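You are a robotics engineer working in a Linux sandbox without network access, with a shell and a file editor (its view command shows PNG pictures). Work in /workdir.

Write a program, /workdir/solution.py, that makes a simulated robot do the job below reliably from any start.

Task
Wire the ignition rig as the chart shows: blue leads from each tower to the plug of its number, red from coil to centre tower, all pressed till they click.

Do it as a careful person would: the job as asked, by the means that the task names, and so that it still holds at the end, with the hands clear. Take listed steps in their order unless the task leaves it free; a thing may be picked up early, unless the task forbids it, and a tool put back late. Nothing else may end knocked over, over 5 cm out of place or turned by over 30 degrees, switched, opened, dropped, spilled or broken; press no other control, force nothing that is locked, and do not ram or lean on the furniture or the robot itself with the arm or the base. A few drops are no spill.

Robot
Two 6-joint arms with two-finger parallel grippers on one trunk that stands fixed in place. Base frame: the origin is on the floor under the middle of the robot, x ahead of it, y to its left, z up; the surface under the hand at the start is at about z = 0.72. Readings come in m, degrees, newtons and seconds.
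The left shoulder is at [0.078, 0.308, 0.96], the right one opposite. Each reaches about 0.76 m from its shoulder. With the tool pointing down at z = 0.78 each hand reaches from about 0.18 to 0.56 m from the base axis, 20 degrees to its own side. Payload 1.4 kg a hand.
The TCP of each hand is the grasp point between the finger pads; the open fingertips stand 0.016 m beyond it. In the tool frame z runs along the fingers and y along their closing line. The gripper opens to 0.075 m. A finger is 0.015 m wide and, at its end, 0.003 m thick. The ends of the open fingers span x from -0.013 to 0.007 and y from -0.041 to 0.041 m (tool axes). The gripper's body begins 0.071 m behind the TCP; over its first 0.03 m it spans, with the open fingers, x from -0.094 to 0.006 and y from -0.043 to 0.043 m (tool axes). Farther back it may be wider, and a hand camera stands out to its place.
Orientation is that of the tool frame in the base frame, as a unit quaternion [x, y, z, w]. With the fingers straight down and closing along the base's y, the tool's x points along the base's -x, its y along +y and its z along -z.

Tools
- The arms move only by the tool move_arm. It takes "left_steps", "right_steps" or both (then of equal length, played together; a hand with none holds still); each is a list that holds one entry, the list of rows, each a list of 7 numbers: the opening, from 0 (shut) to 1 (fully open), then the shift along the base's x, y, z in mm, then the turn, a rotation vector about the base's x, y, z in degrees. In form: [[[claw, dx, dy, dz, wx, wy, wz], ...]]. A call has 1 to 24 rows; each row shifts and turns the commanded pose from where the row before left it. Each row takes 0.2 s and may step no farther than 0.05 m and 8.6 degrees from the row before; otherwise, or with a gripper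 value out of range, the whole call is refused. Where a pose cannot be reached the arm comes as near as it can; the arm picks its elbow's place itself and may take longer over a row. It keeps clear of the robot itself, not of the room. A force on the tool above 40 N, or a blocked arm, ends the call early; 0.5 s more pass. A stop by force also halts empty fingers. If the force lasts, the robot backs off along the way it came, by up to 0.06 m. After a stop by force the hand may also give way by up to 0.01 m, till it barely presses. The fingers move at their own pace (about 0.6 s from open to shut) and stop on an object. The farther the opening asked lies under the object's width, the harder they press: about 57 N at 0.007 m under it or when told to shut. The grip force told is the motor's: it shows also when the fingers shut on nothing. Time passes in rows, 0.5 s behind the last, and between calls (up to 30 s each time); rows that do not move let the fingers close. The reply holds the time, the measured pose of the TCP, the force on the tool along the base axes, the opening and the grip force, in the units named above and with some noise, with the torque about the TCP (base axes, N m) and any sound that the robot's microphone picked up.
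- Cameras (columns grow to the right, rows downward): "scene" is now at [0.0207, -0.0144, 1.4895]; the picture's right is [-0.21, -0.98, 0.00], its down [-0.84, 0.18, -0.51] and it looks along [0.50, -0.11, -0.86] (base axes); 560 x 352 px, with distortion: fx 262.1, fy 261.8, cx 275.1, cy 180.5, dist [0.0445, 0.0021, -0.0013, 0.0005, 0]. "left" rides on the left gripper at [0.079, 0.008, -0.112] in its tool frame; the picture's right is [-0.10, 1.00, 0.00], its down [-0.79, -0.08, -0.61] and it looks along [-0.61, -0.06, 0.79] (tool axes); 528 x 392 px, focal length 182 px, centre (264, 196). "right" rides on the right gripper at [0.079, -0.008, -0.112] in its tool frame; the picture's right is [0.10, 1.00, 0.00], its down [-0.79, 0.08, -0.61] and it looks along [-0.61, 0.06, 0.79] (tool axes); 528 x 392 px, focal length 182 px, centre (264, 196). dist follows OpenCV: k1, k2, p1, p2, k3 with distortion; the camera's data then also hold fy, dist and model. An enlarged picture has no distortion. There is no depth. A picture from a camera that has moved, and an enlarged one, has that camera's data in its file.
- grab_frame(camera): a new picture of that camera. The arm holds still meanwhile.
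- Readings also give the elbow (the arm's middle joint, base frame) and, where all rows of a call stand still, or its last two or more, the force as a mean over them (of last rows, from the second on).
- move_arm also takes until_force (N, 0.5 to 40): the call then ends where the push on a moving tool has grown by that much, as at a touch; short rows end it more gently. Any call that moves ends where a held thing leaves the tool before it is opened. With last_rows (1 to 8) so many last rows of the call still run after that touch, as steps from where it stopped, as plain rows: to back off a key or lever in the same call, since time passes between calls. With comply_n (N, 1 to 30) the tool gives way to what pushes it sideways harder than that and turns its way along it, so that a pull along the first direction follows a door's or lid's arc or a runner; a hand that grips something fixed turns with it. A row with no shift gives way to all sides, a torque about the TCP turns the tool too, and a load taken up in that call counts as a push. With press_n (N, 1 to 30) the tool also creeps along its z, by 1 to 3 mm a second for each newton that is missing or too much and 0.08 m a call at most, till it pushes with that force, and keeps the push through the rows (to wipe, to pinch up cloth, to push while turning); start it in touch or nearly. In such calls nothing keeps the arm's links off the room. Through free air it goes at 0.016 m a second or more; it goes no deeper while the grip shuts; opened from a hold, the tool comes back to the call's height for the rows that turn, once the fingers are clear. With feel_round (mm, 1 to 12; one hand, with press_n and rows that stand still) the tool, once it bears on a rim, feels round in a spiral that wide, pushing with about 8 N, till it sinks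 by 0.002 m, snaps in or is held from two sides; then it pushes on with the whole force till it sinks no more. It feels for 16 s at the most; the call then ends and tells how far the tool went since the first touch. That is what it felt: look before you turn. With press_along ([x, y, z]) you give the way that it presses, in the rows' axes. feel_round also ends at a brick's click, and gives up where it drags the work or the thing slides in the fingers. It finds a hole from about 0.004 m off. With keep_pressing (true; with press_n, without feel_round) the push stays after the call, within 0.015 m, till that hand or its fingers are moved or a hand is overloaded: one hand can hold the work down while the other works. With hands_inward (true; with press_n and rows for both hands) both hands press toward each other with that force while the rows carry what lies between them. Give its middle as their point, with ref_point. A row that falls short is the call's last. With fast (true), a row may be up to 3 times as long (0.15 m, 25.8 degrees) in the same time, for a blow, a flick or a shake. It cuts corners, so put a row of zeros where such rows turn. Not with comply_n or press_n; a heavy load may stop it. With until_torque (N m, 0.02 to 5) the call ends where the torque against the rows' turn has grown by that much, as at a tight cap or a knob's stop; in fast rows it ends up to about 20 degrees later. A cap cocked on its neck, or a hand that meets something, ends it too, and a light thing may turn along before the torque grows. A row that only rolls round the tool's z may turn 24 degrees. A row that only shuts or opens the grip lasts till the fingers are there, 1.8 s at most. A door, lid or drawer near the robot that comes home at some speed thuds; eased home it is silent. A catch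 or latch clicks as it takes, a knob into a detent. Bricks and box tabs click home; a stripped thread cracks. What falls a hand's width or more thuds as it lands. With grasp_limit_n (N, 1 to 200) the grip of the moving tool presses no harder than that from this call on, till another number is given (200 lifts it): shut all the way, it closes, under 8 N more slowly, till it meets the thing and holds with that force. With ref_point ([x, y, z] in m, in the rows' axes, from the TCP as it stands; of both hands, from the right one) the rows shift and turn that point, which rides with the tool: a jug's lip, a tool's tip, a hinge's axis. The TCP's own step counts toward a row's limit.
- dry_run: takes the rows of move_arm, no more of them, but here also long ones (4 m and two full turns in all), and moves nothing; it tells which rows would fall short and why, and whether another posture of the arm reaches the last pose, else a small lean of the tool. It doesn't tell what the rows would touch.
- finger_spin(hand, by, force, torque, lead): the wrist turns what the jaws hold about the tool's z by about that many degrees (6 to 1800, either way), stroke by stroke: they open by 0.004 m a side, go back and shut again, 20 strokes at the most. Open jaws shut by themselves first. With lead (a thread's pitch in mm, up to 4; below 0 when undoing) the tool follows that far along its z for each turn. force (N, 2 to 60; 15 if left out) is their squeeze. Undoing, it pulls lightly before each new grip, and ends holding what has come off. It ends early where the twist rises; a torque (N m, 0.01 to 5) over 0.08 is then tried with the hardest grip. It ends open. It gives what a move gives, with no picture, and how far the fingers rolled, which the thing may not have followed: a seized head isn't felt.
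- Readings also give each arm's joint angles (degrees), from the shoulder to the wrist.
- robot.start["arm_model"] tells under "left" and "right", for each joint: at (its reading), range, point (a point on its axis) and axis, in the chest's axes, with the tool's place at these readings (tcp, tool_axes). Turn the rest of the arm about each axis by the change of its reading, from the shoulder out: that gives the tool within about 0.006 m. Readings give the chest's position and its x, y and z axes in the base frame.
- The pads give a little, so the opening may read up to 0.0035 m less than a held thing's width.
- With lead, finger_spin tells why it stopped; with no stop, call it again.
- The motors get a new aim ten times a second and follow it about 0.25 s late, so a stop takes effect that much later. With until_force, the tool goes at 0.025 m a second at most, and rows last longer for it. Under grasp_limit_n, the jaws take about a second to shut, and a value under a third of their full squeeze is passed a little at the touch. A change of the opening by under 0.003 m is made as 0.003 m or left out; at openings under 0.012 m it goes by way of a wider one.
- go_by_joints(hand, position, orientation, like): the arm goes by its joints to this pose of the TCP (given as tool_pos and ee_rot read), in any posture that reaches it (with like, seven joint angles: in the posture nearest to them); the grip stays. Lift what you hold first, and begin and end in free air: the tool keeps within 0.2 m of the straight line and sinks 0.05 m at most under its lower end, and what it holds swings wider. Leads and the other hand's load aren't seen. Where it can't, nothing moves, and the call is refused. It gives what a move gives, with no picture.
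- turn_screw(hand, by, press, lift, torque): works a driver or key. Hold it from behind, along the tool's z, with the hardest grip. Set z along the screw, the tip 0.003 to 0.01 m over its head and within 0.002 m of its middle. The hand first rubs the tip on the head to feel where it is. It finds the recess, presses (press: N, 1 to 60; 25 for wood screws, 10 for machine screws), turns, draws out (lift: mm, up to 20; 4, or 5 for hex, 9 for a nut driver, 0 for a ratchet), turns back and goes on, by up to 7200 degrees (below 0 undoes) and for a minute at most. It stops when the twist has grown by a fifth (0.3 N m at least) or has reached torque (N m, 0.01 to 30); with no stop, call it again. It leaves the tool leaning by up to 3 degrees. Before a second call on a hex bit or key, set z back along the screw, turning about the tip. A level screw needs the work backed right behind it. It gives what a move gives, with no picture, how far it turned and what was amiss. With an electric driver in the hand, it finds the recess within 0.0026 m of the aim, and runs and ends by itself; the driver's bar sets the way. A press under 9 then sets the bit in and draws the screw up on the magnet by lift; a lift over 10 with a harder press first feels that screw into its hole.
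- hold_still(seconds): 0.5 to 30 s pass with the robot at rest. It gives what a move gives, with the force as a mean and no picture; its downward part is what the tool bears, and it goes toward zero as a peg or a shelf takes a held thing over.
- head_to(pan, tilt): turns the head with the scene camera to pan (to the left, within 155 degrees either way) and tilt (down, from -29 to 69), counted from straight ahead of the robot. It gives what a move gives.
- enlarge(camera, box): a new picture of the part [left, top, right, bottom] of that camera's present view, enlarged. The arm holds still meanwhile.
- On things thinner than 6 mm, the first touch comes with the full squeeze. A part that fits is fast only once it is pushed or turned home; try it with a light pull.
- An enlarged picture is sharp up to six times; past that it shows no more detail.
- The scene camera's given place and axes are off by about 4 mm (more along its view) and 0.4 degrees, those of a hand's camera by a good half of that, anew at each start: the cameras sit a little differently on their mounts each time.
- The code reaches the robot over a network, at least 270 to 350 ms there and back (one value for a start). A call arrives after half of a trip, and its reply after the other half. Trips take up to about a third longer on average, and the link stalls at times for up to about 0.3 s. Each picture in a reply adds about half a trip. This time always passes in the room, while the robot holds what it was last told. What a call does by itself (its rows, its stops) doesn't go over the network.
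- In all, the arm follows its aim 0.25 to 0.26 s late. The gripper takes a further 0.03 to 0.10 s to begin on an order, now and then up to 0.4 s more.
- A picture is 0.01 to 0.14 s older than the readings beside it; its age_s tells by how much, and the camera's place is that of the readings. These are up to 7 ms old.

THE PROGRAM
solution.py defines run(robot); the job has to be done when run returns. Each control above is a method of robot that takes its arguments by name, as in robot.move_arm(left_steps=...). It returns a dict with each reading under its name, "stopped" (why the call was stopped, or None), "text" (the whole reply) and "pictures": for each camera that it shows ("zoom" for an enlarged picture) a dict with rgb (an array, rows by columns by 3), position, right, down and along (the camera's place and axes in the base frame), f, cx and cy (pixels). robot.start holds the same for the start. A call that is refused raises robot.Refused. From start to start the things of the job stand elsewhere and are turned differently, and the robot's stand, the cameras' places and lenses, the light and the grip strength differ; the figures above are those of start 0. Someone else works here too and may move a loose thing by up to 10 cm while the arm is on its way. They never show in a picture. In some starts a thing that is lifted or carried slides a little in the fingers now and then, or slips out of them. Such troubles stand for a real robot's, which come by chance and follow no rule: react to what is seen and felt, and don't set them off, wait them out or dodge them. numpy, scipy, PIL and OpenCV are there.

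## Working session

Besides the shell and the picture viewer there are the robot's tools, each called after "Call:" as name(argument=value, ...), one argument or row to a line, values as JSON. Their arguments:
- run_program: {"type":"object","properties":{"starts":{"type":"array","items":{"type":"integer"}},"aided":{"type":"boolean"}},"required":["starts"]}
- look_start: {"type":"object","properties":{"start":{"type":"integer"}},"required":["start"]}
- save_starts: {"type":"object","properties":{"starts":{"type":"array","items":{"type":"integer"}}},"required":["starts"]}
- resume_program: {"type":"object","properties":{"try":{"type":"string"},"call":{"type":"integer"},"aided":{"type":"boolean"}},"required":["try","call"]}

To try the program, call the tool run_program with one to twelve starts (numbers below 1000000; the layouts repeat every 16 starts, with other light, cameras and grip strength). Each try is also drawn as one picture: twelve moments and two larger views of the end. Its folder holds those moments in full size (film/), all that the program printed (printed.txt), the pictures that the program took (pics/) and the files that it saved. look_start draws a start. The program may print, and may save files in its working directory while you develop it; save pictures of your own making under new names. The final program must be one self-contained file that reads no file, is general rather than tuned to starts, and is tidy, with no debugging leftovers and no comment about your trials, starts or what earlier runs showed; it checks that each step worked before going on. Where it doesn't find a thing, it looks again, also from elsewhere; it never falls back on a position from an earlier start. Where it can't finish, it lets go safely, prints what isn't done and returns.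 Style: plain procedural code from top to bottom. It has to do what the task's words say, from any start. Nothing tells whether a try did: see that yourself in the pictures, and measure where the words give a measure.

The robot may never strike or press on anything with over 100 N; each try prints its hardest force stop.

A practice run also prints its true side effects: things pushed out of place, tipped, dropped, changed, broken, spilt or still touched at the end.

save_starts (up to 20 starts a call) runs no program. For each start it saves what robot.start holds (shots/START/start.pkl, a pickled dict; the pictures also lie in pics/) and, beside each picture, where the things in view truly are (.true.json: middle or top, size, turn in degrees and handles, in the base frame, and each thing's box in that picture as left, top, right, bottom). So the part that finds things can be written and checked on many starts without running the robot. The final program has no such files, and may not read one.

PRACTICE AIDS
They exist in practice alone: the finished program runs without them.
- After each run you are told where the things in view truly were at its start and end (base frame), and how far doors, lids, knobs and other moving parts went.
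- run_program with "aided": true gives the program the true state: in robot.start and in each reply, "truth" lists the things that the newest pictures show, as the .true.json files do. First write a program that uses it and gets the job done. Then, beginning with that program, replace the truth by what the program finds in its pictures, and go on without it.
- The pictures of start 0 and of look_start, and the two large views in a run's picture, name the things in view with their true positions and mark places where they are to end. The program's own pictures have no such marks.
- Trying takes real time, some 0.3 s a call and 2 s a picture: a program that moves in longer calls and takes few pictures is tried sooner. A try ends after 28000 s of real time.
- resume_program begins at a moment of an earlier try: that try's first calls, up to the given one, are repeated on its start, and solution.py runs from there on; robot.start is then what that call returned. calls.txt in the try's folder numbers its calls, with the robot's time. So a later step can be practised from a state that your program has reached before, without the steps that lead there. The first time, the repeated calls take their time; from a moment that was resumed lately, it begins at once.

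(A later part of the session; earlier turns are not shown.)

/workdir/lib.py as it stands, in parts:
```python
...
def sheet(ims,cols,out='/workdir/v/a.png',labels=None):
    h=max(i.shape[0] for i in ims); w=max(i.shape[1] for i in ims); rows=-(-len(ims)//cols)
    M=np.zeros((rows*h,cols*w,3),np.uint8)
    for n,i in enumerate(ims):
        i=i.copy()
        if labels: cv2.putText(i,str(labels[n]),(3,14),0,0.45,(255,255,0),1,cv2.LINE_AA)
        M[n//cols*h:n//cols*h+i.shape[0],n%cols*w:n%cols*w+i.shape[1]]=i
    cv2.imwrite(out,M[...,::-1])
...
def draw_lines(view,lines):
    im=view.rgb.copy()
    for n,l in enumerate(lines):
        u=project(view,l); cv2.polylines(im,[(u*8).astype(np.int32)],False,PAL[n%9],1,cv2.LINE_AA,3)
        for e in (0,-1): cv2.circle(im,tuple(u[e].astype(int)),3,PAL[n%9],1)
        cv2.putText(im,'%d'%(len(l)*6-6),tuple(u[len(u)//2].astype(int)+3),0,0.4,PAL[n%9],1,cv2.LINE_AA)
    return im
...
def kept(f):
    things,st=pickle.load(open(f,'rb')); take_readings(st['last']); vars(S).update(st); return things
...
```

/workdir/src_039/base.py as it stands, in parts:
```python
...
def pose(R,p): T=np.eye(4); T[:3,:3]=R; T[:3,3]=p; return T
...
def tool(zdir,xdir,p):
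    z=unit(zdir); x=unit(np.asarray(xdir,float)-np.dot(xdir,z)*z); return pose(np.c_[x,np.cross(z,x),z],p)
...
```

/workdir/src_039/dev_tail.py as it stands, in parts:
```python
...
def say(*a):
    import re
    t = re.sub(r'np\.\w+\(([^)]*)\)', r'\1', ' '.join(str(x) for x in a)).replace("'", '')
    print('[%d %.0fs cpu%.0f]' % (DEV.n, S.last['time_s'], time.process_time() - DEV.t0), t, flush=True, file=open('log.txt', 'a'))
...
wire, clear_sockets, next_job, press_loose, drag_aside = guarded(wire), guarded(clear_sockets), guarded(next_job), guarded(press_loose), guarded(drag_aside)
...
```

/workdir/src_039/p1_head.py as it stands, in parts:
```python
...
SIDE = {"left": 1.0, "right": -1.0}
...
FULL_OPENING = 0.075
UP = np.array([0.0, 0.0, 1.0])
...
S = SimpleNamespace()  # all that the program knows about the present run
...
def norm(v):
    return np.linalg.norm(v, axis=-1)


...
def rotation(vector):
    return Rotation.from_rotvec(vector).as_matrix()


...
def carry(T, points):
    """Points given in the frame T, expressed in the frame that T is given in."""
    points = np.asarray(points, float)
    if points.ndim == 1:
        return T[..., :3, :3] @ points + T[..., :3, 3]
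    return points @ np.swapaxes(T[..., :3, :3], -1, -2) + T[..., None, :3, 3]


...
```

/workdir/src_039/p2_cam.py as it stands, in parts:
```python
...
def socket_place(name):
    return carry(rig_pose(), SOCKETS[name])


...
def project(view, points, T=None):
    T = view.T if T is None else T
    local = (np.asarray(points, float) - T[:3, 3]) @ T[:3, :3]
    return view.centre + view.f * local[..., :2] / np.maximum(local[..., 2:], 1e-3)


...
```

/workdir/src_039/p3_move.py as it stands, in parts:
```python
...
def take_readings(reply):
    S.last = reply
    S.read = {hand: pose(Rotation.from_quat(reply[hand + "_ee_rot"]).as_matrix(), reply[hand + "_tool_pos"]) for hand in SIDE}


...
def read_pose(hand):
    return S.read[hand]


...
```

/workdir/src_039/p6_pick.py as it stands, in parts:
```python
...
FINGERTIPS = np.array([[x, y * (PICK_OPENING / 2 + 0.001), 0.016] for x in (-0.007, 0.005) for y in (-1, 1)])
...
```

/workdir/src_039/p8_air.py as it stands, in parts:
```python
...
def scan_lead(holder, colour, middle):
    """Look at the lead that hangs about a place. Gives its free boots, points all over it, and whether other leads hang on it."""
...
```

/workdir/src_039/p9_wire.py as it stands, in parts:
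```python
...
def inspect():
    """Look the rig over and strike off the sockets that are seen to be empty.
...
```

```bash
cd /workdir && cat src/p3_move.py; cat t108.py; cat t105.py
```

```text
# ---------------------------------------------------------------- moving

USUAL_REST = np.radians([-40.0, -20.0, 100.0, 60.0, 90.0, 0.0])


def take_readings(reply):
    S.last = reply
    S.read = {hand: pose(Rotation.from_quat(reply[hand + "_ee_rot"]).as_matrix(), reply[hand + "_tool_pos"]) for hand in SIDE}


def call(name, **arguments):
    reply = getattr(S.robot, name)(**arguments)
    if "time_s" in reply:
        take_readings(reply)
    S.clicks += "snap" in str(reply.get("heard"))
    S.pops += "pop" in str(reply.get("heard"))
    return reply


def read_pose(hand):
    return S.read[hand]


def joints(hand):
    """The true joint angles of an arm."""
    q = joints_for(hand, read_pose(hand))
    if np.isnan(q).any():
        q = np.radians(S.last[hand + "_joint angles"])[[0, 1, 3, 4, 5, 6]]
    return q + joint_error(hand, gravity_load(hand, q), S.calibration)


def tool(hand):
    """The true pose of a hand's tool."""
    return forward(hand, joints(hand))


def opening(hand):
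    return S.last[hand + "_opening"]


def as_read(hand, q):
    """The tool's pose as the robot reads it at the true joint angles q."""
    return forward(hand, q - joint_error(hand, gravity_load(hand, q - S.calibration[OFFSETS[hand]]), S.calibration))


def play(paths, origin=None, **options):
    """Send each hand through its list of poses (as read), one to a row. Gives the reason for a stop, or None.

    The rows start from the measured pose, or from origin where the robot is known to aim elsewhere.
    """
    length = max(len(path) for path in paths.values())
    steps = {}
    for hand, path in paths.items():
        poses = np.array([read_pose(hand) if origin is None else origin] + list(path) + [path[-1]] * (length - len(path)))
        shifts = np.diff(poses[:, :3, 3], axis=0) * 1000
        turns = np.degrees(rotvec(poses[1:, :3, :3] @ np.swapaxes(poses[:-1, :3, :3], -1, -2)))
        claw = np.full((length, 1), np.clip(S.claw[hand] / FULL_OPENING, 0, 1))
        steps[hand + "_steps"] = np.hstack([claw, shifts, turns])
    parts = 1 + np.max([np.maximum(norm(rows[:, 1:4]) / 45, norm(rows[:, 4:]) / 8) for rows in steps.values()], 0).astype(int)
    for key, rows in steps.items():
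        steps[key] = np.repeat(np.c_[rows[:, 0], rows[:, 1:] / parts[:, None]], parts, 0).round(4).tolist()
    for first in range(0, parts.sum(), 24):
        reply = call("move_arm", **{key: [rows[first:first + 24]] for key, rows in steps.items()}, **options)
        if reply["stopped"]:
            return reply["stopped"]
    return None


def stay(hand, rows=1, **options):
    return play({hand: [read_pose(hand)] * rows}, **options)


def wait(seconds):
    call("hold_still", seconds=max(0.5, seconds))


def set_grip(hand, width, **options):
    S.claw[hand] = width
    stay(hand, **options)


def eased(count):
    """Fractions of a way for so many rows, slow at both ends."""
    t = np.arange(1, count + 1) / count
    return 0.4 * t + 0.6 * t * t * (3 - 2 * t)


def between(A, B, fractions):
    """Poses on the straight way from A to B."""
    t = np.asarray(fractions)[:, None]
    return pose(rotation(t * rotvec(B[:3, :3] @ A[:3, :3].T)) @ A[:3, :3], A[:3, 3] + t * (B[:3, 3] - A[:3, 3]))


def glide(goals, speed=0.1, **options):
    """Move the tools in straight lines to true poses."""
    ways = {hand: (read_pose(hand), as_read(hand, joints_for(hand, T))) for hand, T in goals.items()}
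    if any(np.isnan(B).any() for _, B in ways.values()):
        return "out of reach"
    count = max(max(norm(B[:3, 3] - A[:3, 3]) / (0.2 * speed), norm(rotvec(B[:3, :3] @ A[:3, :3].T)) / min(0.1, 1.2 * speed))
                for A, B in ways.values())
    return play({hand: between(A, B, eased(int(count) + 1)) for hand, (A, B) in ways.items()}, **options)


def settle(hand, T, point=np.zeros(3), tolerance=0.001, tries=4):
    """Correct the aim until a point of the tool has come to rest where the true pose T has it."""
    goal = as_read(hand, joints_for(hand, T))
    if np.isnan(goal).any():
        return False
    for attempt in range(tries + 1):
        now = read_pose(hand)
        shift, twist = carry(goal, point) - carry(now, point), rotvec(goal[:3, :3] @ now[:3, :3].T)
        if norm(shift) < tolerance and norm(twist) < 0.035:
            return True
        if attempt == tries or norm(shift) > 0.03 or norm(twist) > 0.25:
            return False
        R = rotation(0.5 * twist) @ now[:3, :3]
        if play({hand: [pose(R, carry(now, point) + 0.7 * shift - R @ point)]}):
            return False


def reach_for(hand, q, places, point=np.zeros(3)):
    """The joint angles q with shoulder and elbow changed so that a point of the tool comes to the places."""
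    q = q.copy()
    for _ in range(4):
        p = carry(forward(hand, q[:, None] + 1e-4 * np.eye(4, 6) * [1, 1, 1, 0, 0, 0]), point)
        J = (p[:, :3] - p[:, 3:]) / 1e-4
        q[:, :3] += np.linalg.solve(J @ np.swapaxes(J, 1, 2) + 1e-4 * np.eye(3), J @ (places - p[:, 3])[..., None])[..., 0]
    return q


def way_points(way, step, straight):
    """Configurations of both arms (rows of 2 x 6 angles) on a way through the given ones."""
    pieces = [np.linspace(a, b, int(np.abs(b - a).max() / step) + 2) for a, b in zip(way, way[1:])]
    for piece in pieces if straight else []:
        for k, hand in enumerate(SIDE):
            piece[:, k] = reach_for(hand, piece[:, k], np.linspace(*forward(hand, piece[[0, -1], k])[:, :3, 3], len(piece)))
    return np.concatenate([pieces[0][:1]] + [piece[1:] for piece in pieces])


def strand_gap(hand, q, width):
    """Gap between an arm and the cables that are already plugged."""
    if not len(S.strands):
        return np.ones(q.shape[:-1])
    centres, radii = arm_balls(hand, q, width)
    return (cKDTree(S.strands).query(centres, distance_upper_bound=0.12)[0].clip(max=1) - radii).min(-1)


def way_lack(way, moving, extra):
    """How much room a way of both arms lacks, beyond what its two ends lack."""
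    q = way_points(way, 0.07, extra is not None)
    width = {hand: max(opening(hand), S.claw[hand]) for hand in SIDE}
    gaps = [1.5 * (arms_gap("left", q[:, 0], width["left"], q[:, 1], width["right"]) - 0.03)]
    for k, hand in enumerate(SIDE):
        if hand in moving:
            gaps.append(room_gaps(hand, q[:, k], width[hand]).min(-1) - 0.035)
            gaps.append(strand_gap(hand, q[:, k], width[hand]) - 0.02)
            gaps.append(0.3 * np.minimum(joint_room(hand, q[:, k]), q[:, k, 2] - 0.3) - 0.01)
    if extra:
        gaps += list(extra(dict(zip(SIDE, (q[:, 0], q[:, 1])))))
    gaps, gone = np.array(gaps), np.r_[0, np.cumsum(np.abs(np.diff(q, axis=0)).max((1, 2)))]
    allowed = np.minimum(0, np.minimum(gaps[:, :1] + 0.05 * gone, gaps[:, -1:] + 0.05 * (gone[-1] - gone)))
    lack = np.maximum(allowed - gaps - 0.004, 0)
    return lack.max() + lack.sum(0).mean()


def find_way(start, end, moving, extra):
    """The least lack of room on a way from start to end, and the configurations of both arms on that way."""
    free = np.array([[hand in moving] for hand in SIDE])
    best = trial = (way_lack([start, end], moving, extra), [start, end])
    for attempt in range(600):
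        if best[0] <= 0.00002 * max(attempt - 50, 0):
            break
        phase = attempt % 150
        if phase < 35 or len(trial[1]) == 2:
            spread = 0.1 + 0.014 * min(phase, 35)
            vias = [start + (t + S.random.normal(0, spread / 3, (2, 1))) * (end - start) - [0, spread, spread / 2, 0, 0, 0]
                    + S.random.normal(0, spread, (2, 6)) for t in ((0.5,) if attempt < 14 else (0.25, 0.75))]
        else:
            vias = [q + S.random.normal(0, S.random.uniform(0.05, 0.35), (2, 6)) * (S.random.random((2, 6)) < 0.4) for q in trial[1][1:-1]]
        way = [start] + [np.where(free, np.clip(q, JOINT_LOW + 0.1, JOINT_HIGH - 0.1), start) for q in vias] + [end]
        lack = way_lack(way, moving, extra)
        if lack < trial[0] or phase == 0:
            trial = (lack, way)
        best = min(best, trial, key=lambda found: found[0])
    for _ in range(25 * (len(best[1]) > 2)):  # shorten the detour
        way = np.array(best[1])
        way[1:-1] += S.random.uniform(0, 0.3, (1, 2, 6)) * (np.linspace(start, end, len(way)) - way)[1:-1]
        best = min((way_lack(way, moving, extra), way), best, key=lambda found: found[0])
    say('   way', attempt, round(best[0], 3)) if attempt > 60 else 0
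    return best


def travel(goals, speed=0.2, extra=None, most_lack=0.02, **options):
    """Move to true joint angles on a way that keeps clear of things, and back again if something bars it.

    With a load, extra(q) gives its gaps, and the TCPs go in straight pieces.
    """
    start = np.array([joints(hand) for hand in SIDE])
    end = np.array([goals.get(hand, start[k]) for k, hand in enumerate(SIDE)])
    lack, way = (np.inf, None) if np.isnan(end).any() else find_way(start, end, goals, extra)
    if lack > most_lack:
        S.trail = (np.array([start, start]), list(goals))
        return False
    S.trail = (way_points(way, 0.005, extra is not None), list(goals))
    if run_along(*S.trail, min(speed, 0.07) if lack > 0.004 else speed, **options):
        return all(norm(joints(hand) - q) < 0.3 for hand, q in goals.items())
    S.stops += 1
    retrace()
    return False


def run_along(q, hands, speed, **options):
    """Move the hands through densely spaced configurations. Gives whether they got to the end."""
    poses = {hand: as_read(hand, q[:, k]) for k, hand in enumerate(SIDE) if hand in hands}
    cost = np.max([np.maximum(norm(np.diff(T[:, :3, 3], axis=0)) / (0.2 * min(speed, 0.17)),
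                              norm(rotvec(T[1:, :3, :3] @ np.swapaxes(T[:-1, :3, :3], -1, -2))) / min(0.1, 0.8 * speed))
                   for T in poses.values()], 0)
    cost = np.r_[0, np.cumsum(cost)]
    rows = np.minimum(np.searchsorted(cost, eased(int(cost[-1]) + 2) * cost[-1] - 1e-9), len(q) - 1)
    return not play({hand: T[rows] for hand, T in poses.items()}, **options)


def retrace():
    """Go back along the last way, which frees whatever was caught on it."""
    q, hands = S.trail
    reached = norm(q - [joints(hand) for hand in SIDE]).sum(1).argmin()
    say('retrace', reached, len(q))
    return run_along(q[max(reached, 1)::-1], hands, 0.1)


def draw_to(hand, goal, speed, **options):
    """Bring a hand to about a place, as straight as the arm allows."""
    now = joints(hand)
    q = now + S.random.normal(0, 0.4, (300, 6)) * [0, 0, 0, 1, 0.5, 0.5] - (goal - tool(hand)[:3, 3])[2] * np.array([0, 1.2, 0.3, 0, 0, 0])
    q = reach_for(hand, q, goal + S.random.normal(0, 0.025, (300, 3)))
    cost = (10 * norm(forward(hand, q)[:, :3, 3] - goal) + 0.3 * norm(q - now)
            + 20 * np.maximum(0.15 - np.minimum(joint_room(hand, q), q[:, 2] - 0.35), 0)
            + 50 * np.maximum(0.04 - room_gaps(hand, q, 0.0).min(-1), 0))
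    return travel({hand: q[cost.argmin()]}, speed, lambda q: (), **options)


def choose_rests():
    """For each arm a high posture that leaves the scene camera a free view of the bench."""
    bench = carry(rig_pose(), [[x, y, 0.73] for x in (-0.14, 0.05, 0.3) for y in np.arange(-0.33, 0.4, 0.06)])
    for hand in SIDE:
        q = np.clip(USUAL_REST + S.random.normal(0, 0.3, (400, 6)) * [1.3, 0.6, 1, 1, 0.5, 0], JOINT_LOW + 0.15, JOINT_HIGH - 0.15)
        q = q[(room_gaps(hand, q, FULL_OPENING).min(-1) > 0.045) & (q[:, 1] > -0.65)]
        centres, radii = arm_balls(hand, q, FULL_OPENING)
        gap = sight_gap(camera_now("scene")[:3, 3], bench, centres[:, None], radii).min(-1)
        S.rest[hand] = q[(np.minimum(gap, 0.02) - 0.02 * norm(q - USUAL_REST)).argmax()]


def rest(*hands):
    """Bring hands to their rests; one that finds no way there first rises as far as it can."""
    for hand in hands:
        for most_lack in (0.012, 0.02, 0.03):
            if norm(joints(hand) - S.rest[hand]) < 0.1 or travel({hand: S.rest[hand]}, most_lack=most_lack):
                break
            say('no rest', hand, most_lack)
            draw_to(hand, tool(hand)[:3, 3] + 0.12 * UP, 0.07)


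def begin(robot):
    S.robot = robot
    take_readings(robot.start)
    S.random = np.random.default_rng(0)
    S.calibration = np.zeros(len(CALIBRATION_SPREAD))
    S.calibration[0] = 0.5
    S.covariance = np.diag(CALIBRATION_SPREAD ** 2)
    S.claw = {hand: FULL_OPENING for hand in SIDE}
    S.rest = {hand: USUAL_REST for hand in SIDE}
    S.hand_view = make_view("left", robot.start["pictures"]["left"])
    S.chart = (0.23, 0.0, 0.0, 0.3)
    S.plugged = {}
    S.held = {}
    S.plans = {}
    S.clicks = S.pops = S.stops = S.tangles = 0
    S.missed, S.unclicked = [], []
    S.strands = S.loose = S.seen_before = S.in_the_way = np.zeros((0, 3))
# replay scan_lead on kept air views: run:start:call
from lib import *
import lib
ims=[];lab=[]
for a in sys.argv[1:]:
    r,s,n=a.split(':')
    views,holder,colour=kept(f'runs/{r}_start{s}/keep_{int(n):04d}_air.pkl')
    lib.views_of_lead=lambda *a: views
    got={}
    _own=own_length
    def own(views,colour,line,known):
        L=_own(views,colour,line,known); got.setdefault('l',[]).append((line,L)); return L
    lib.own_length=own
    boots,points,tangled=scan_lead(holder,colour,0.1)
    lib.own_length=_own
    lines=[l for l,L in got.get('l',[]) if len(l)>1]
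    eyes=np.array([v.T[:3,3] for v in views]); print(a,tangled,len(boots),[int(L*1000) for l,L in got.get('l',[])],'eyes apart',norm(eyes[:3]-np.roll(eyes[:3],1,0)).round(2))
    for v in views:
        im=draw_lines(v,lines); ims.append((255*(cv2.resize(im,(380,282),interpolation=cv2.INTER_AREA)/255.)**0.7).astype(np.uint8)); lab.append(a+v.camera[0])
    ims+=[0*ims[-1]]*(-len(ims)%4); lab+=['']*(-len(lab)%4)
sheet(ims,4,labels=lab)
# rig keeps: run:start:call
from lib import *
ims=[];lab=[]
for a in sys.argv[1:]:
    r,s,n=a.split(':')
    f=min(glob.glob(f'runs/{r}_start{s}/keep_*_rig.pkl'),key=lambda f:abs(int(f.split('keep_')[1][:4])-int(n)))
    views,lines=kept(f)
    for v in views:
        im=draw_lines(v,[l for l in lines.values() if len(l)>1])
        ims.append((255*(im/255.)**0.7).astype(np.uint8)); lab.append(a+v.camera+str({n[0]+n[-1]:round(float(cable_over(v,socket_place(n))),2) for n in SOCKETS if n not in S.plugged}))
sheet(ims,3,labels=lab)
```

```bash
cd /workdir && cat > t120.py <<'E'
# offline smoke test with a mock robot: drag_aside on rig keeps
from lib import *
import lib
os.environ['SAY']='1'
def mock():
    def call(name,**a):
        last=dict(S.last); last['stopped']=None
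        for h in SIDE:
            if h+'_steps' in a:
                T=read_pose(h).copy()
                for r in a[h+'_steps'][0]:
                    T=pose(rotation(np.radians(r[4:]))@T[:3,:3],T[:3,3]+np.array(r[1:4])/1000)
                    last[h+'_opening']=max(r[0]*FULL_OPENING,0.0046)
                last[h+'_tool_pos']=T[:3,3]; last[h+'_ee_rot']=Rotation.from_matrix(T[:3,:3]).as_quat()
        take_readings(last); return last
    lib.call=call
    for k,v in dict(plans={},unclicked=[],seen_before=np.zeros((0,3))).items():
        if not hasattr(S,k): setattr(S,k,v)
if __name__=='__main__':
  ims=[];lab=[]
  for a in sys.argv[1:]:
    r,s,n=a.split(':')
    f=min(glob.glob(f'runs/{r}_start{s}/keep_*_rig.pkl'),key=lambda f:abs(int(f.split('keep_')[1][:4])-int(n)))
    views,lines=kept(f); mock()
    lib.survey=lambda *a: views; lib.look=lambda *a: views[0]
    t=time.time(); views,lines,covered=inspect(); print(a,covered,round(time.time()-t,1))
    got={}
    lib.keep=lambda tag,*th: got.__setitem__(tag,th)
    for name in covered[:1]:
        t=time.time(); print(' ->',drag_aside(views,name),round(time.time()-t,1))
        if 'drag' in got:
            _,found,T=got['drag']
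            for v in views[:3]:
                im=draw_lines(v,[l for c,l in found]); 
                for p in (project(v,carry(T,FINGERTIPS)) if T is not None else []): cv2.circle(im,tuple(p.astype(int)),2,(0,255,0),-1)
                c=project(v,socket_place(name)).astype(int); im=cv2.getRectSubPix(im,(200,200),(float(c[0]),float(c[1])))
                ims.append((255*(cv2.resize(im,(330,330),interpolation=cv2.INTER_CUBIC)/255.)**0.7).astype(np.uint8)); lab.append(a+name)
  sheet(ims,3,labels=lab)
E
python3 t120.py 038:71:1642 038:69:1701 038:63:1197 038:63:912 038:64:979 2>&1 | cut -c1-200
```

```text
   holes plug 3 [0.12 0.17 0.2  0.28 0.31]
   cover tower 4 [0.87 0.68 0.66 0.54 0.7 ]
inspect [288, 306, 132, 132, 306, 150, 294, 18, 306, 12] ['tower 4'] {'t1': 0, 'p1': -9, 'p2': 135, 't2': 160, 't5': 149, 'p5': -130, 'p6': -29, 't6': 14, 'p3': 95, 't3': 55}
038:71:1642 ['tower 4'] 3.5
drag tower 4 [('b', 22, np.float64(0.003)), ('b', 24, np.float64(0.019)), ('b', 31, np.float64(0.072)), ('b', 22, np.float64(0.021)), ('b', 19, np.float64(0.06))]
   drag right cost 2.8 0.2 [7. 7. 8.] [ 38. -40. -15.]
   dragged [ 38. -40. -25.] 0.0046
 -> True 1.0
   cover centre tower [0.42 0.44 0.43 0.47 0.43]
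inspect [240, 282, 282, 306, 192, 306, 138, 288, 294, 0, 48] ['centre tower'] {'t1': -14, 'p1': -10, 'p2': 135, 't2': -110, 't5': 145, 'p5': -65, 't6': -14, 't3': 5, 'p3': -14, 'p4': 80, 't4': -65}
038:69:1701 ['centre tower'] 4.1
drag centre tower [('b', 33, np.float64(0.062)), ('b', 38, np.float64(0.001)), ('b', 43, np.float64(0.057)), ('b', 6, np.float64(0.177))]
   drag right cost 1.0 -0.4 [-3.  5. 12.] [-52. -19.  15.]
   dragged [-52. -19.   5.] 0.0046
 -> True 1.1
   cover centre tower [0.42 0.45 0.48 0.43 0.41]
inspect [288, 294, 306, 144, 210, 204, 48, 306, 288, 48] ['centre tower'] {'p1': 85, 't1': -55, 'p2': 109, 't2': -154, 'p5': -145, 't5': 130, 't6': 80, 'p6': -29, 'p3': 165, 't3': 115}
038:63:1197 ['centre tower'] 3.8
drag centre tower [('b', 50, np.float64(0.035)), ('b', 49, np.float64(0.004))]
   drag right cost 1.2 1.6 [-14.   6.  10.] [32. 31.  5.]
   dragged [32. 31. -5.] 0.0046
 -> True 0.7
   holes tower 6 [0.16 0.18 0.18 0.24 0.34]
   cover plug 4 [0.41 0.65 0.4  0.44 0.25]
inspect [288, 294, 306, 288, 288, 294, 294, 258] ['plug 4'] {'p1': 85, 't1': -55, 'p2': 109, 't2': -149, 'p5': -145, 't5': 130, 'p6': 19, 't6': 80}
038:63:912 ['plug 4'] 3.1
drag plug 4 [('b', 44, np.float64(0.002))]
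   drag left cost 1.4 0.5 [-17.   6.   7.] [  8.  34. -15.]
   dragged [  8.  34. -25.] 0.0046
 -> True 0.4
   cover tower 4 [0.18 0.17 0.2  0.2  0.17]
inspect [306, 306] ['tower 4'] {'t1': -75, 'p1': 90}
038:64:979 ['tower 4'] 0.8
drag tower 4 [('b', 51, np.float64(0.008))]
   drag right cost 1.1 1.3 [-0.  8. 13.] [  4. -45. -15.]
   dragged [  4. -45. -25.] 0.0046
 -> True 0.3
```

View /workdir/v/a.png

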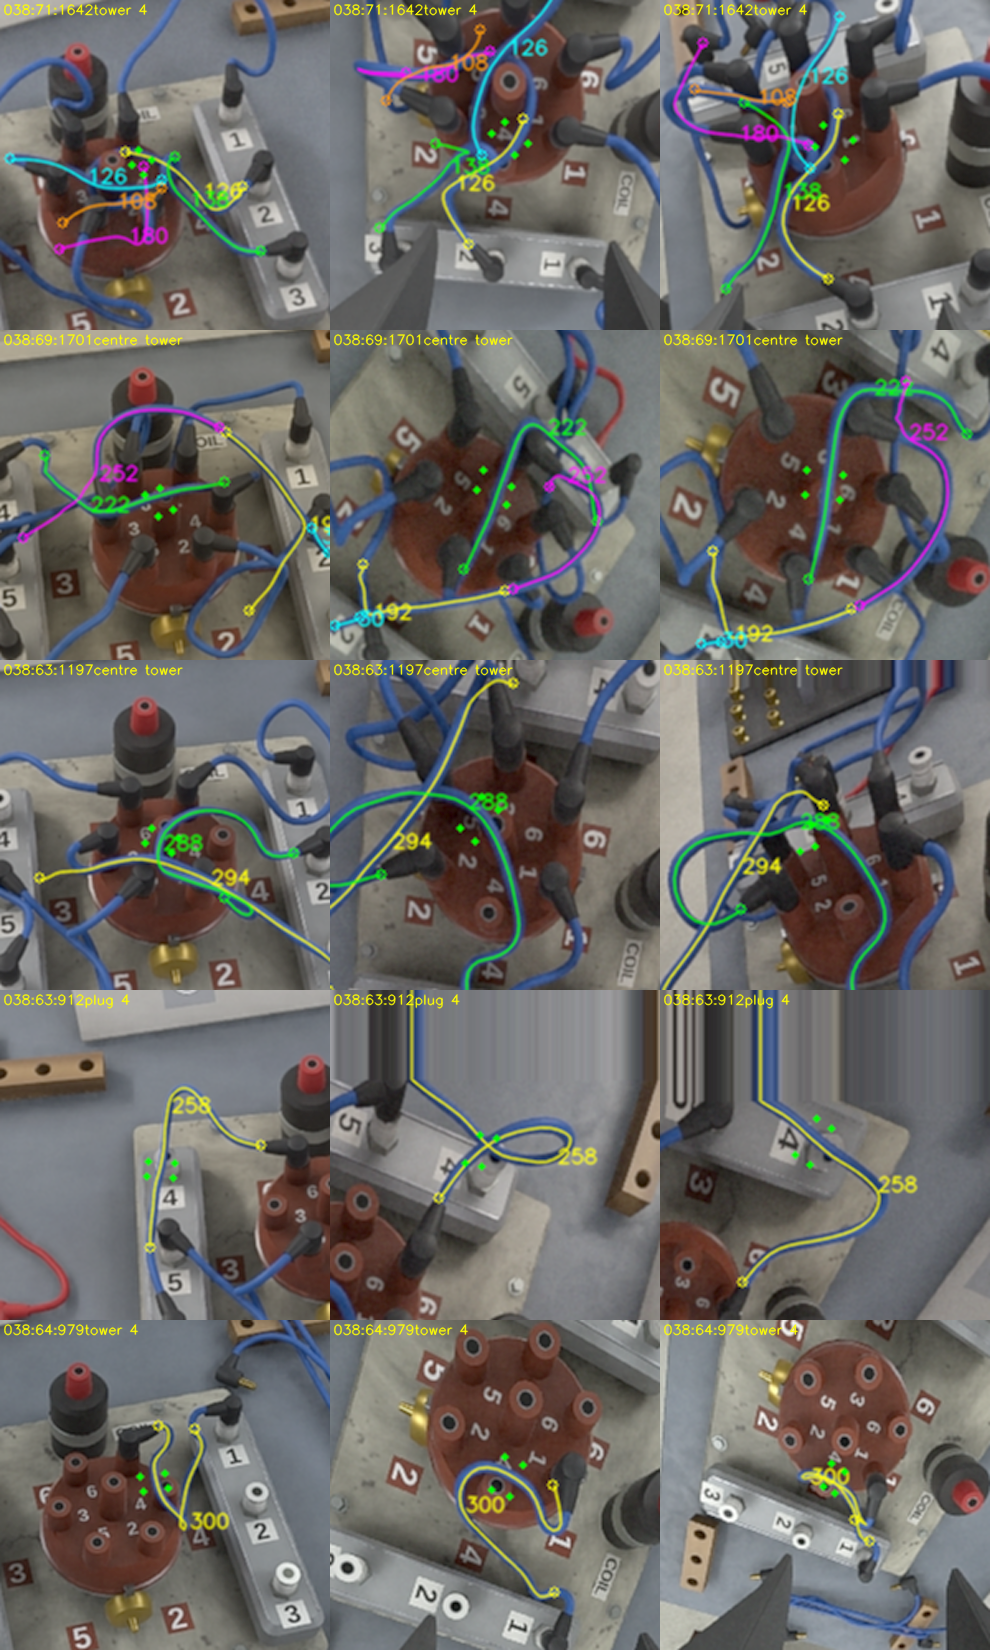

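```bash
cd /workdir && cat > t121.py <<'E'
from t120 import *
os.environ['SAY']=''
for a in sys.argv[1:]:
    r,s,n=a.split(':')
    f=min(glob.glob(f'runs/{r}_start{s}/keep_*_air.pkl'),key=lambda f:abs(int(f.split('keep_')[1][:4])-int(n)))
    views,holder,colour=kept(f); mock()
    lib.views_of_lead=lambda *a: views
    out=[]
    lib.say=lambda *a: out.append(a)
    boots,points,tangled=scan_lead(holder,colour,tool(holder)[:3,3]-0.1*UP)
    print(a,tangled,re.sub(r'np\.\w+\(([^)]*)\)', r'\1',str(out[-1][1:3])) if out else '')
E
sed -i '1i import re' t121.py
python3 t121.py 038:60:1196 038:62:358 038:62:1613 038:63:2094 038:64:1973 038:64:2233 038:66:1625 038:67:1891 038:68:1809 038:71:348 038:61:708; echo; python3 t121.py 038:65:397 038:66:77 038:66:138 038:66:324 038:66:584 038:66:684 038:66:1392 038:68:1613 038:68:1662
```

```text
038:60:1196 True ([(0.62, 306), (0.58, 288)], [288, 186])
038:62:358 True ([(0.92, 252)], [252, 240, 54])
038:62:1613 True ([(0.93, 306)], [312, 240, 222, 30])
038:63:2094 False ([(0.67, 306)], [276, 6, 54])
038:64:1973 False ([(0.86, 306)], [312])
038:64:2233 True ([(0.61, 306)], [222, 270, 282, 252, 240])
038:66:1625 False ([(0.74, 306)], [312, 6, 36])
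038:67:1891 False ([(0.7, 306)], [312])
038:68:1809 False ([(0.72, 306), (0.93, 288)], [306])
038:71:348 True ([(0.5, 306)], [300])
038:61:708 True ([(0.78, 306)], [246])

038:65:397 True ([(0.72, 114), (0.5, 168), (0.83, 306)], [120, 150, 240, 132, 72])
038:66:77 True ([(0.73, 198), (0.75, 306)], [204, 312, 36, 144, 96, 114])
038:66:138 False ([(0.83, 306), (0.59, 276)], [306])
038:66:324 True ([(0.74, 258), (0.76, 270)], [258, 12, 144])
038:66:584 True ([(0.83, 306), (0.51, 216), (0.58, 216)], [294, 192])
038:66:684 True ([(0.53, 288), (0.46, 288)], [174, 294])
038:66:1392 True ([(0.74, 288), (0.61, 306)], [288, 312, 36])
038:68:1613 True ([(0.66, 96)], [102])
038:68:1662 True ([(0.72, 294), (0.76, 300)], [288])
```

```bash
cd /workdir && cat src/p4_see.py
```

```text
# ---------------------------------------------------------------- seeing boots
# A boot's frame has its origin in the middle of the barrel, z along the pin and the tail toward -x.

PIN_TIP = np.array([0.0, 0.0, 0.028])
PIN_MIDDLE = np.array([0.0, 0.0, 0.02])
TAIL_END = np.array([-0.023, 0.0, -0.0045])
BOOT_TOP = np.array([0.0, 0.0, -0.012])
BARREL_BASE = 0.012
PITCH = 0.00025  # of the grid on which a socket's top is searched
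BODY, BRASS, CABLE = range(3)


def rings(axis, through, profile):
    """Points on circles about a line along a coordinate axis; the profile lists station and radius."""
    a = np.linspace(0, 2 * np.pi, 24, endpoint=False)
    points = [np.roll(np.c_[0 * a + station, r * np.cos(a), r * np.sin(a)], axis, 1) for station, r in profile]
    return np.vstack(points) + through


# Each part: its colour, its surface, and how many points mark its outline.
BOOT_PARTS = (
    (BODY, rings(2, 0, [(-0.012, 0.007), (-0.009, 0.0085), (0.0105, 0.0085), (0.012, 0.008)]), 40),
    (BODY, rings(0, TAIL_END * UP, [(0.0, 0.0062), (-0.008, 0.006), (-0.023, 0.0044)]), 28),
    (BRASS, rings(2, 0, [(0.012, 0.0028), (0.0265, 0.0028), (0.028, 0.0018)]), 36),
    (CABLE, rings(0, TAIL_END * UP, [(-0.023, 0.0029), (-0.029, 0.0029)]), 16))
OUTLINE_COLOUR = np.concatenate([[colour] * count for colour, _, count in BOOT_PARTS])


def spread_directions(count):
    k = np.arange(count) + 0.5
    z = 1 - 2 * k / count
    return heading(2.399963 * k) * np.sqrt(1 - z * z)[:, None] + z[:, None] * UP


def colours(view):
    """How blue, red, brassy, yellow (as brass that mirrors red things is too) and dark each pixel is."""
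    if not hasattr(view, "colours"):
        r, g, b = np.moveaxis(np.log(cv2.GaussianBlur(view.rgb.astype(np.float32), (0, 0), 0.7) + 6), -1, 0)
        view.colours = {
            "blue": np.clip((b - r - 0.3) / 0.5, 0, 1) * np.clip((b - g - 0.12) / 0.12, 0, 1),
            "red": np.clip((r - g - 0.25) / 0.55, 0, 1) * np.clip((b - g + 0.2 * (r - g) + 0.04) / 0.08, 0, 1),
            "brass": np.clip((g - b - 0.2) / 0.35, 0, 1) * np.clip((0.55 * (g - b) - (r - g) + 0.04) / 0.08, 0, 1),
            "yellow": np.clip((g - b - 0.3 - 0.25 * np.maximum(r - g, 0)) / 0.2, 0, 1),
            "dark": np.clip((5.2 - np.maximum(np.maximum(r, g), b)) / 0.7, 0, 3)}
    return view.colours


def boot_outline(sight):
    """Points on a boot's outline as seen along sight, their outward normals, and which of them show."""
    across = frame(sight, np.roll(sight, 1) * [1, -2, 3] + 0.01, np.zeros(3))[:3, :2]
    canvas = np.full((160, 160), -1, np.int16)
    points, normals = [], []
    for k in sorted(range(4), key=lambda k: -[0, 0, sight[2], -sight[0]][k]):
        hull = cv2.convexHull((BOOT_PARTS[k][1] @ across * 2000 + 80).astype(np.float32))
        cv2.fillConvexPoly(canvas, (hull * 16).astype(np.int32), BOOT_PARTS[k][0], shift=4)
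    for _, surface, count in BOOT_PARTS:
        loop = surface[cv2.convexHull((surface @ across * 2000).astype(np.float32), returnPoints=False)[:, 0]]
        loop = np.vstack([loop, loop[:1]])
        gone = np.r_[0, np.cumsum(norm(np.diff(loop @ across, axis=0)))]
        at = (np.arange(count) + 0.5) / count * gone[-1]
        points.append(np.stack([np.interp(at, gone, c) for c in loop.T], -1))
        normals.append(unit(np.cross(np.diff(loop, axis=0)[np.searchsorted(gone, at) - 1], sight)))
    points, normals = np.vstack(points), np.vstack(normals)
    within, beyond = (canvas[tuple(np.rint((points + d * normals) @ across * 2000 + 80).astype(int).T[::-1])]
                      for d in (-0.0008, 0.0008))
    cut_end = (points[:, 0] < -0.0285)
    return points, normals, (within == OUTLINE_COLOUR) & (beyond != OUTLINE_COLOUR) & ~cut_end


SIGHTS = spread_directions(400)
OUTLINES = [np.array(part) for part in zip(*map(boot_outline, SIGHTS))]


def outline_match(view, colour, poses, outline, reach):
    """For each pose and outline point, how clearly the picture changes colour there (at most 1)."""
    maps = colours(view)
    layers = np.dstack([maps["dark" if colour == "blue" else "red"], maps["brass"], maps[colour]])
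    points, normals, shown = outline
    local = (inverse(view.T) @ poses).astype(np.float32)
    values = []
    for d in (-min(reach, 0.002), reach):
        p = (points + d * normals).astype(np.float32) @ np.swapaxes(local[:, :3, :3], 1, 2) + local[:, None, :3, 3]
        pixels = view.centre.astype(np.float32) + view.f * p[..., :2] / np.maximum(p[..., 2:], 0.01)
        values.append(sample(layers, pixels, np.nan)[:, np.arange(len(OUTLINE_COLOUR)), OUTLINE_COLOUR])
    return np.nan_to_num(np.clip(np.minimum(values[0] - values[1], 2 * values[0] - 0.4), -0.3, 1)) * shown


def likely_boots(views, colour, poses, count):
    """The few poses, all unlike each other, that fit the pictures best."""
    score = 0
    for view in views:
        nearest = (dot((unit(poses[:, :3, 3] - view.T[:3, 3]))[:, None], np.swapaxes(poses[:, :3, :3], 1, 2)) @ SIGHTS.T).argmax(1)
        score = score + outline_match(view, colour, poses, [part[nearest] for part in OUTLINES], 0.003).sum(1)
    found = []
    for _ in range(count):
        found.append(poses[score.argmax()])
        score[norm(carry(poses, TAIL_END) - carry(found[-1], TAIL_END)) < 0.018] = -np.inf
    return found


def fit_boot(views, colour, start, spread, trust=None, pivot=np.zeros(3)):
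    """Refine a boot's pose; the first view counts as exact and the others may be off a little.

    Spread is how far to search along and about the boot's own axes through the pivot, and trust how far it may stray.
    Gives the pose and, for each view, the share of the outline that was found and how far off the view is.
    """
    slack = np.repeat([0.0015 if view.camera == views[0].camera else 0.003 for view in views[1:]], 3)
    trust = np.r_[np.full(6, 9.0) if trust is None else trust, slack]
    mean, covariance = np.zeros(len(trust)), np.diag(np.r_[spread, slack] ** 2)
    for reach in np.geomspace(0.003, 0.0006, 14):
        tries = S.random.multivariate_normal(mean, covariance, 260, method="cholesky")
        tries[0] = mean
        poses = start @ pose(rotation(tries[:, 3:6]), tries[:, :3] + pivot) @ pose(np.eye(3), -pivot)
        score, shares = -0.7 * dot(tries / trust, tries / trust), []
        for k, view in enumerate(views):
            outline = boot_outline(unit(poses[0, :3, 3] - view.T[:3, 3]) @ poses[0, :3, :3])
            moved = shifted(poses, tries[:, 3 + 3 * k:6 + 3 * k] * (k > 0))
            match = outline_match(view, colour, moved, outline, max(reach, 1.3 * depth(view, start[:3, 3]) / view.f)).sum(1)
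            score = score + match
            shares.append(match[0] / outline[2].sum())
        best = tries[np.argsort(-score)[:26]]
        covariance = 0.35 * covariance + 0.65 * (best - mean).T @ (best - mean) / len(best)
        mean = best.mean(0)
    return start @ shifted(nudge(mean[:6]), pivot) @ pose(np.eye(3), -pivot), np.array(shares), np.r_[0, 0, 0, mean[6:]].reshape(-1, 3)


def brass_rays(view):
    """Lines of sight to the brassy spots of a picture that have the size of a pin."""
    _, _, stats, centres = cv2.connectedComponentsWithStats((colours(view)["brass"] > 0.4).astype(np.uint8))
    area = stats[1:, cv2.CC_STAT_AREA] / view.scale ** 2
    order = np.argsort(-area)
    return rays(view, centres[1:][order[(area[order] > 5e-6) & (area[order] < 3e-4)][:80]])


def colour_near(views, places, kind, reach):
    """The share of the pictures that show a colour near each place; a place outside a picture counts half."""
    total = 0.0
    for view in views:
        apart = cv2.distanceTransform((colours(view)[kind] < 0.5).astype(np.uint8), cv2.DIST_L2, 3)
        got = sample(apart, project(view, places), np.nan) * depth(view, places) / view.f
        total = total + np.nan_to_num(np.exp(-(got / reach) ** 4), nan=0.5)
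    return total / len(views)


def find_pins(views, colour, region):
    """Places in a region where the pictures agree on a brassy spot near a lead, the likeliest first."""
    eyes, sights = [view.T[:3, 3] for view in views], [brass_rays(view) for view in views]
    places = [np.zeros((0, 3))]
    for i, j in combinations(range(len(views)), 2):
        a, b, span = sights[i][:, None], sights[j], eyes[j] - eyes[i]
        c = dot(a, b)
        on_a = eyes[i] + a * ((dot(a, span) - c * dot(b, span)) / (1.000001 - c * c))[..., None]
        on_b = eyes[j] + b * dot(on_a - eyes[j], b)[..., None]
        places.append(((on_a + on_b) / 2)[(np.abs(c) < 0.96) & (norm(on_a - on_b) < 0.009)])
    places = np.vstack(places)
    places, pins = places[region(places)], []
    score = (colour_near(views, places, "brass", 0.009) + colour_near(views, places, colour, 0.055)
             + colour_near(views, places, "dark" if colour == "blue" else "red", 0.018))
    while len(places) and score.max() > 1.8:
        group = norm(places - places[score.argmax()]) < 0.012
        pins.append(places[group].mean(0))
        places, score = places[~group], score[~group]
    return pins


def ring_templates(scale):
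    """What the edges of a socket's hole, sleeve and top look like from above: by direction, and in all."""
    x, y = np.meshgrid(*[np.arange(-44, 45) * PITCH / scale] * 2)
    r, angle = np.hypot(x, y), np.arctan2(y, x)
    band = sum(weight * np.exp(-((r - radius) / 0.0004) ** 2) / radius for radius, weight in ((0.0039, 1.0), (0.0047, 0.6), (0.00905, 0.8)))
    return [(band * part / band.sum()).astype(np.float32) for part in (np.cos(2 * angle), np.sin(2 * angle), 1.0)]


RING_SCALES = np.linspace(0.944, 1.056, 9)
RINGS = [ring_templates(scale) for scale in RING_SCALES]


def peak(score, within):
    """Weights that average over the places whose score is near the best."""
    weight = np.maximum(score - score.max() + within, 0)
    return weight / weight.sum()


def beside_boots(view, boots):
    """A picture that is 0 where the boots show and 1 elsewhere."""
    free = np.ones(view.rgb.shape[:2], np.float32)
    for B in boots:
        for _, surface, _ in BOOT_PARTS:
            cv2.fillConvexPoly(free, cv2.convexHull(project(view, carry(B, surface)).astype(np.int32)), 0)
    return free


def cable_over(view, hole, boots=()):
    """How much of a socket's top a picture shows covered by cable, beside the boots; red counts once the red lead is in."""
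    disc = np.vstack([radius * heading(np.arange(0, 2 * np.pi, 0.0005 / radius)) for radius in np.arange(0.0005, 0.009, 0.0005)])
    cable = (colours(view)["blue"] > 0.4) | ((colours(view)["red"] > 0.75) & ({"coil", "centre tower"} <= set(S.plugged)))
    return sample(beside_boots(view, boots) * cable, project(view, hole + disc + 0.003 * UP)).mean()


def find_hole(view, guess, reach, boots=()):
    """Where a socket's hole is, with the range taken from its size, and how clearly it shows (at most 0.8) past the boots."""
    steps = np.arange(-95, 96) * PITCH
    grid = guess + np.stack(np.broadcast_arrays(steps, steps[:, None], 0.0), -1)
    glare = cv2.erode((view.rgb.min(2) > 248).astype(np.uint8), np.ones((7, 7), np.uint8))
    pixels = project(view, grid)
    shown = cv2.erode(sample(beside_boots(view, boots) * (1 - glare), pixels), np.ones((5, 5)))
    flat = cv2.GaussianBlur(sample(np.log(view.rgb.astype(np.float32) + 25), pixels), (0, 0), 0.8)
    gx, gy = (cv2.Sobel(flat, -1, *order, scale=0.125) for order in ((1, 0), (0, 1)))
    weight = shown / (dot(gx, gx) + dot(gy, gy) + 0.001)
    images = weight * (dot(gx, gx) - dot(gy, gy)), 2 * weight * dot(gx, gy), shown
    cosine, sine, seen = np.swapaxes([[cv2.filter2D(image, -1, part) for image, part in zip(images, ring)] for ring in RINGS], 0, 1)
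    score = (cosine + sine) / (seen + 0.25) * (norm(grid - guess) < reach)
    weight, eye = peak(score, 0.04), view.T[:3, 3]
    scale = 1 + (weight.sum((1, 2)) @ RING_SCALES - 1) * np.clip((score.max() - 0.35) / 0.25, 0.2, 1)
    return eye + (np.tensordot(weight.sum(0), grid, 2) - eye) / scale, score.max()


def centre_pin(view, colour, B):
    """The shift across the line of sight that lays a boot's pin on its picture, and the share of its outline that is found."""
    sight = unit(carry(B, PIN_TIP) - view.T[:3, 3])
    steps = np.arange(-12, 13) * 0.0002
    shifts = np.stack(np.meshgrid(steps, steps), -1).reshape(-1, 2) @ frame(sight, B[:3, 0], sight)[:3, :2].T
    outline = boot_outline(sight @ B[:3, :3])
    weight = np.where(OUTLINE_COLOUR == BRASS, 1.0, 0.03) * outline[2]
    score = sum(outline_match(view, colour, shifted(B, shifts), outline, reach) for reach in (0.0004, 0.0009)) @ weight / (2 * weight.sum())
    return peak(score - 6000 * dot(shifts, shifts), 0.05) @ shifts, score.max()


def boot_views(hand, B, margin):
    """Close pictures of a boot from a hand's camera and from each other camera that sees it."""
    others = [camera for camera in ("scene", OTHER[hand]) if in_sight(camera, carry(B, PIN_TIP / 2))
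              and not (camera in S.held and sight_gap(camera_now(camera)[:3, 3], B[:3, 3], (tool(camera) @ S.held[camera])[None, :3, 3], 0.02) < 0)]
    return [look(camera, carry(B, np.array([PIN_TIP, TAIL_END, -PIN_TIP / 2])), margin) for camera in [hand] + others]
```

```bash
cd /workdir && cat > t108.py <<'E'
# replay scan_lead on kept air views: run:start:call
import re
from t120 import *
ims=[];lab=[]
for a in sys.argv[1:]:
    r,s,n=a.split(':')
    f=min(glob.glob(f'runs/{r}_start{s}/keep_*_air.pkl'),key=lambda f:abs(int(f.split('keep_')[1][:4])-int(n)))
    views,holder,colour=kept(f); mock()
    lib.views_of_lead=lambda *a: views
    got={}
    _own=own_length
    def own(views,colour,line,known):
        L=_own(views,colour,line,known); got.setdefault('l',[]).append((line,L)); return L
    lib.own_length=own; lib.say=lambda *a:0
    boots,points,tangled=scan_lead(holder,colour,tool(holder)[:3,3]-0.1*UP)
    lib.own_length=_own
    lines=[l for l,L in got.get('l',[]) if len(l)>1]
    eyes=np.array([v.T[:3,3] for v in views]); print(a,holder in S.held,tangled,len(boots),[int(L*1000) for l,L in got.get('l',[])],'eyes apart',norm(eyes[:3]-np.roll(eyes[:3],1,0)).round(2))
    for v in views:
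        im=draw_lines(v,lines); ims.append((255*(cv2.resize(im,(380,282),interpolation=cv2.INTER_AREA)/255.)**0.7).astype(np.uint8)); lab.append(a+v.camera[0])
    ims+=[0*ims[-1]]*(-len(ims)%4); lab+=['']*(-len(lab)%4)
sheet(ims,4,labels=lab)
E
python3 t108.py 038:60:1196 038:62:358 038:64:2233 038:71:348 038:61:708
```

```text
038:60:1196 False True 2 [288, 186, 0, 0, 0] eyes apart [0.16 0.16 0.2 ]
038:62:358 True True 1 [252, 0, 240, 0, 54] eyes apart [0.04 0.   0.04]
038:64:2233 False True 1 [222, 270, 282, 252, 240, 0, 0, 0] eyes apart [0.07 0.   0.06]
038:71:348 True True 1 [300, 0, 0] eyes apart [0.25 0.27 0.28]
038:61:708 True True 1 [246, 0] eyes apart [0.2  0.18 0.23]
```

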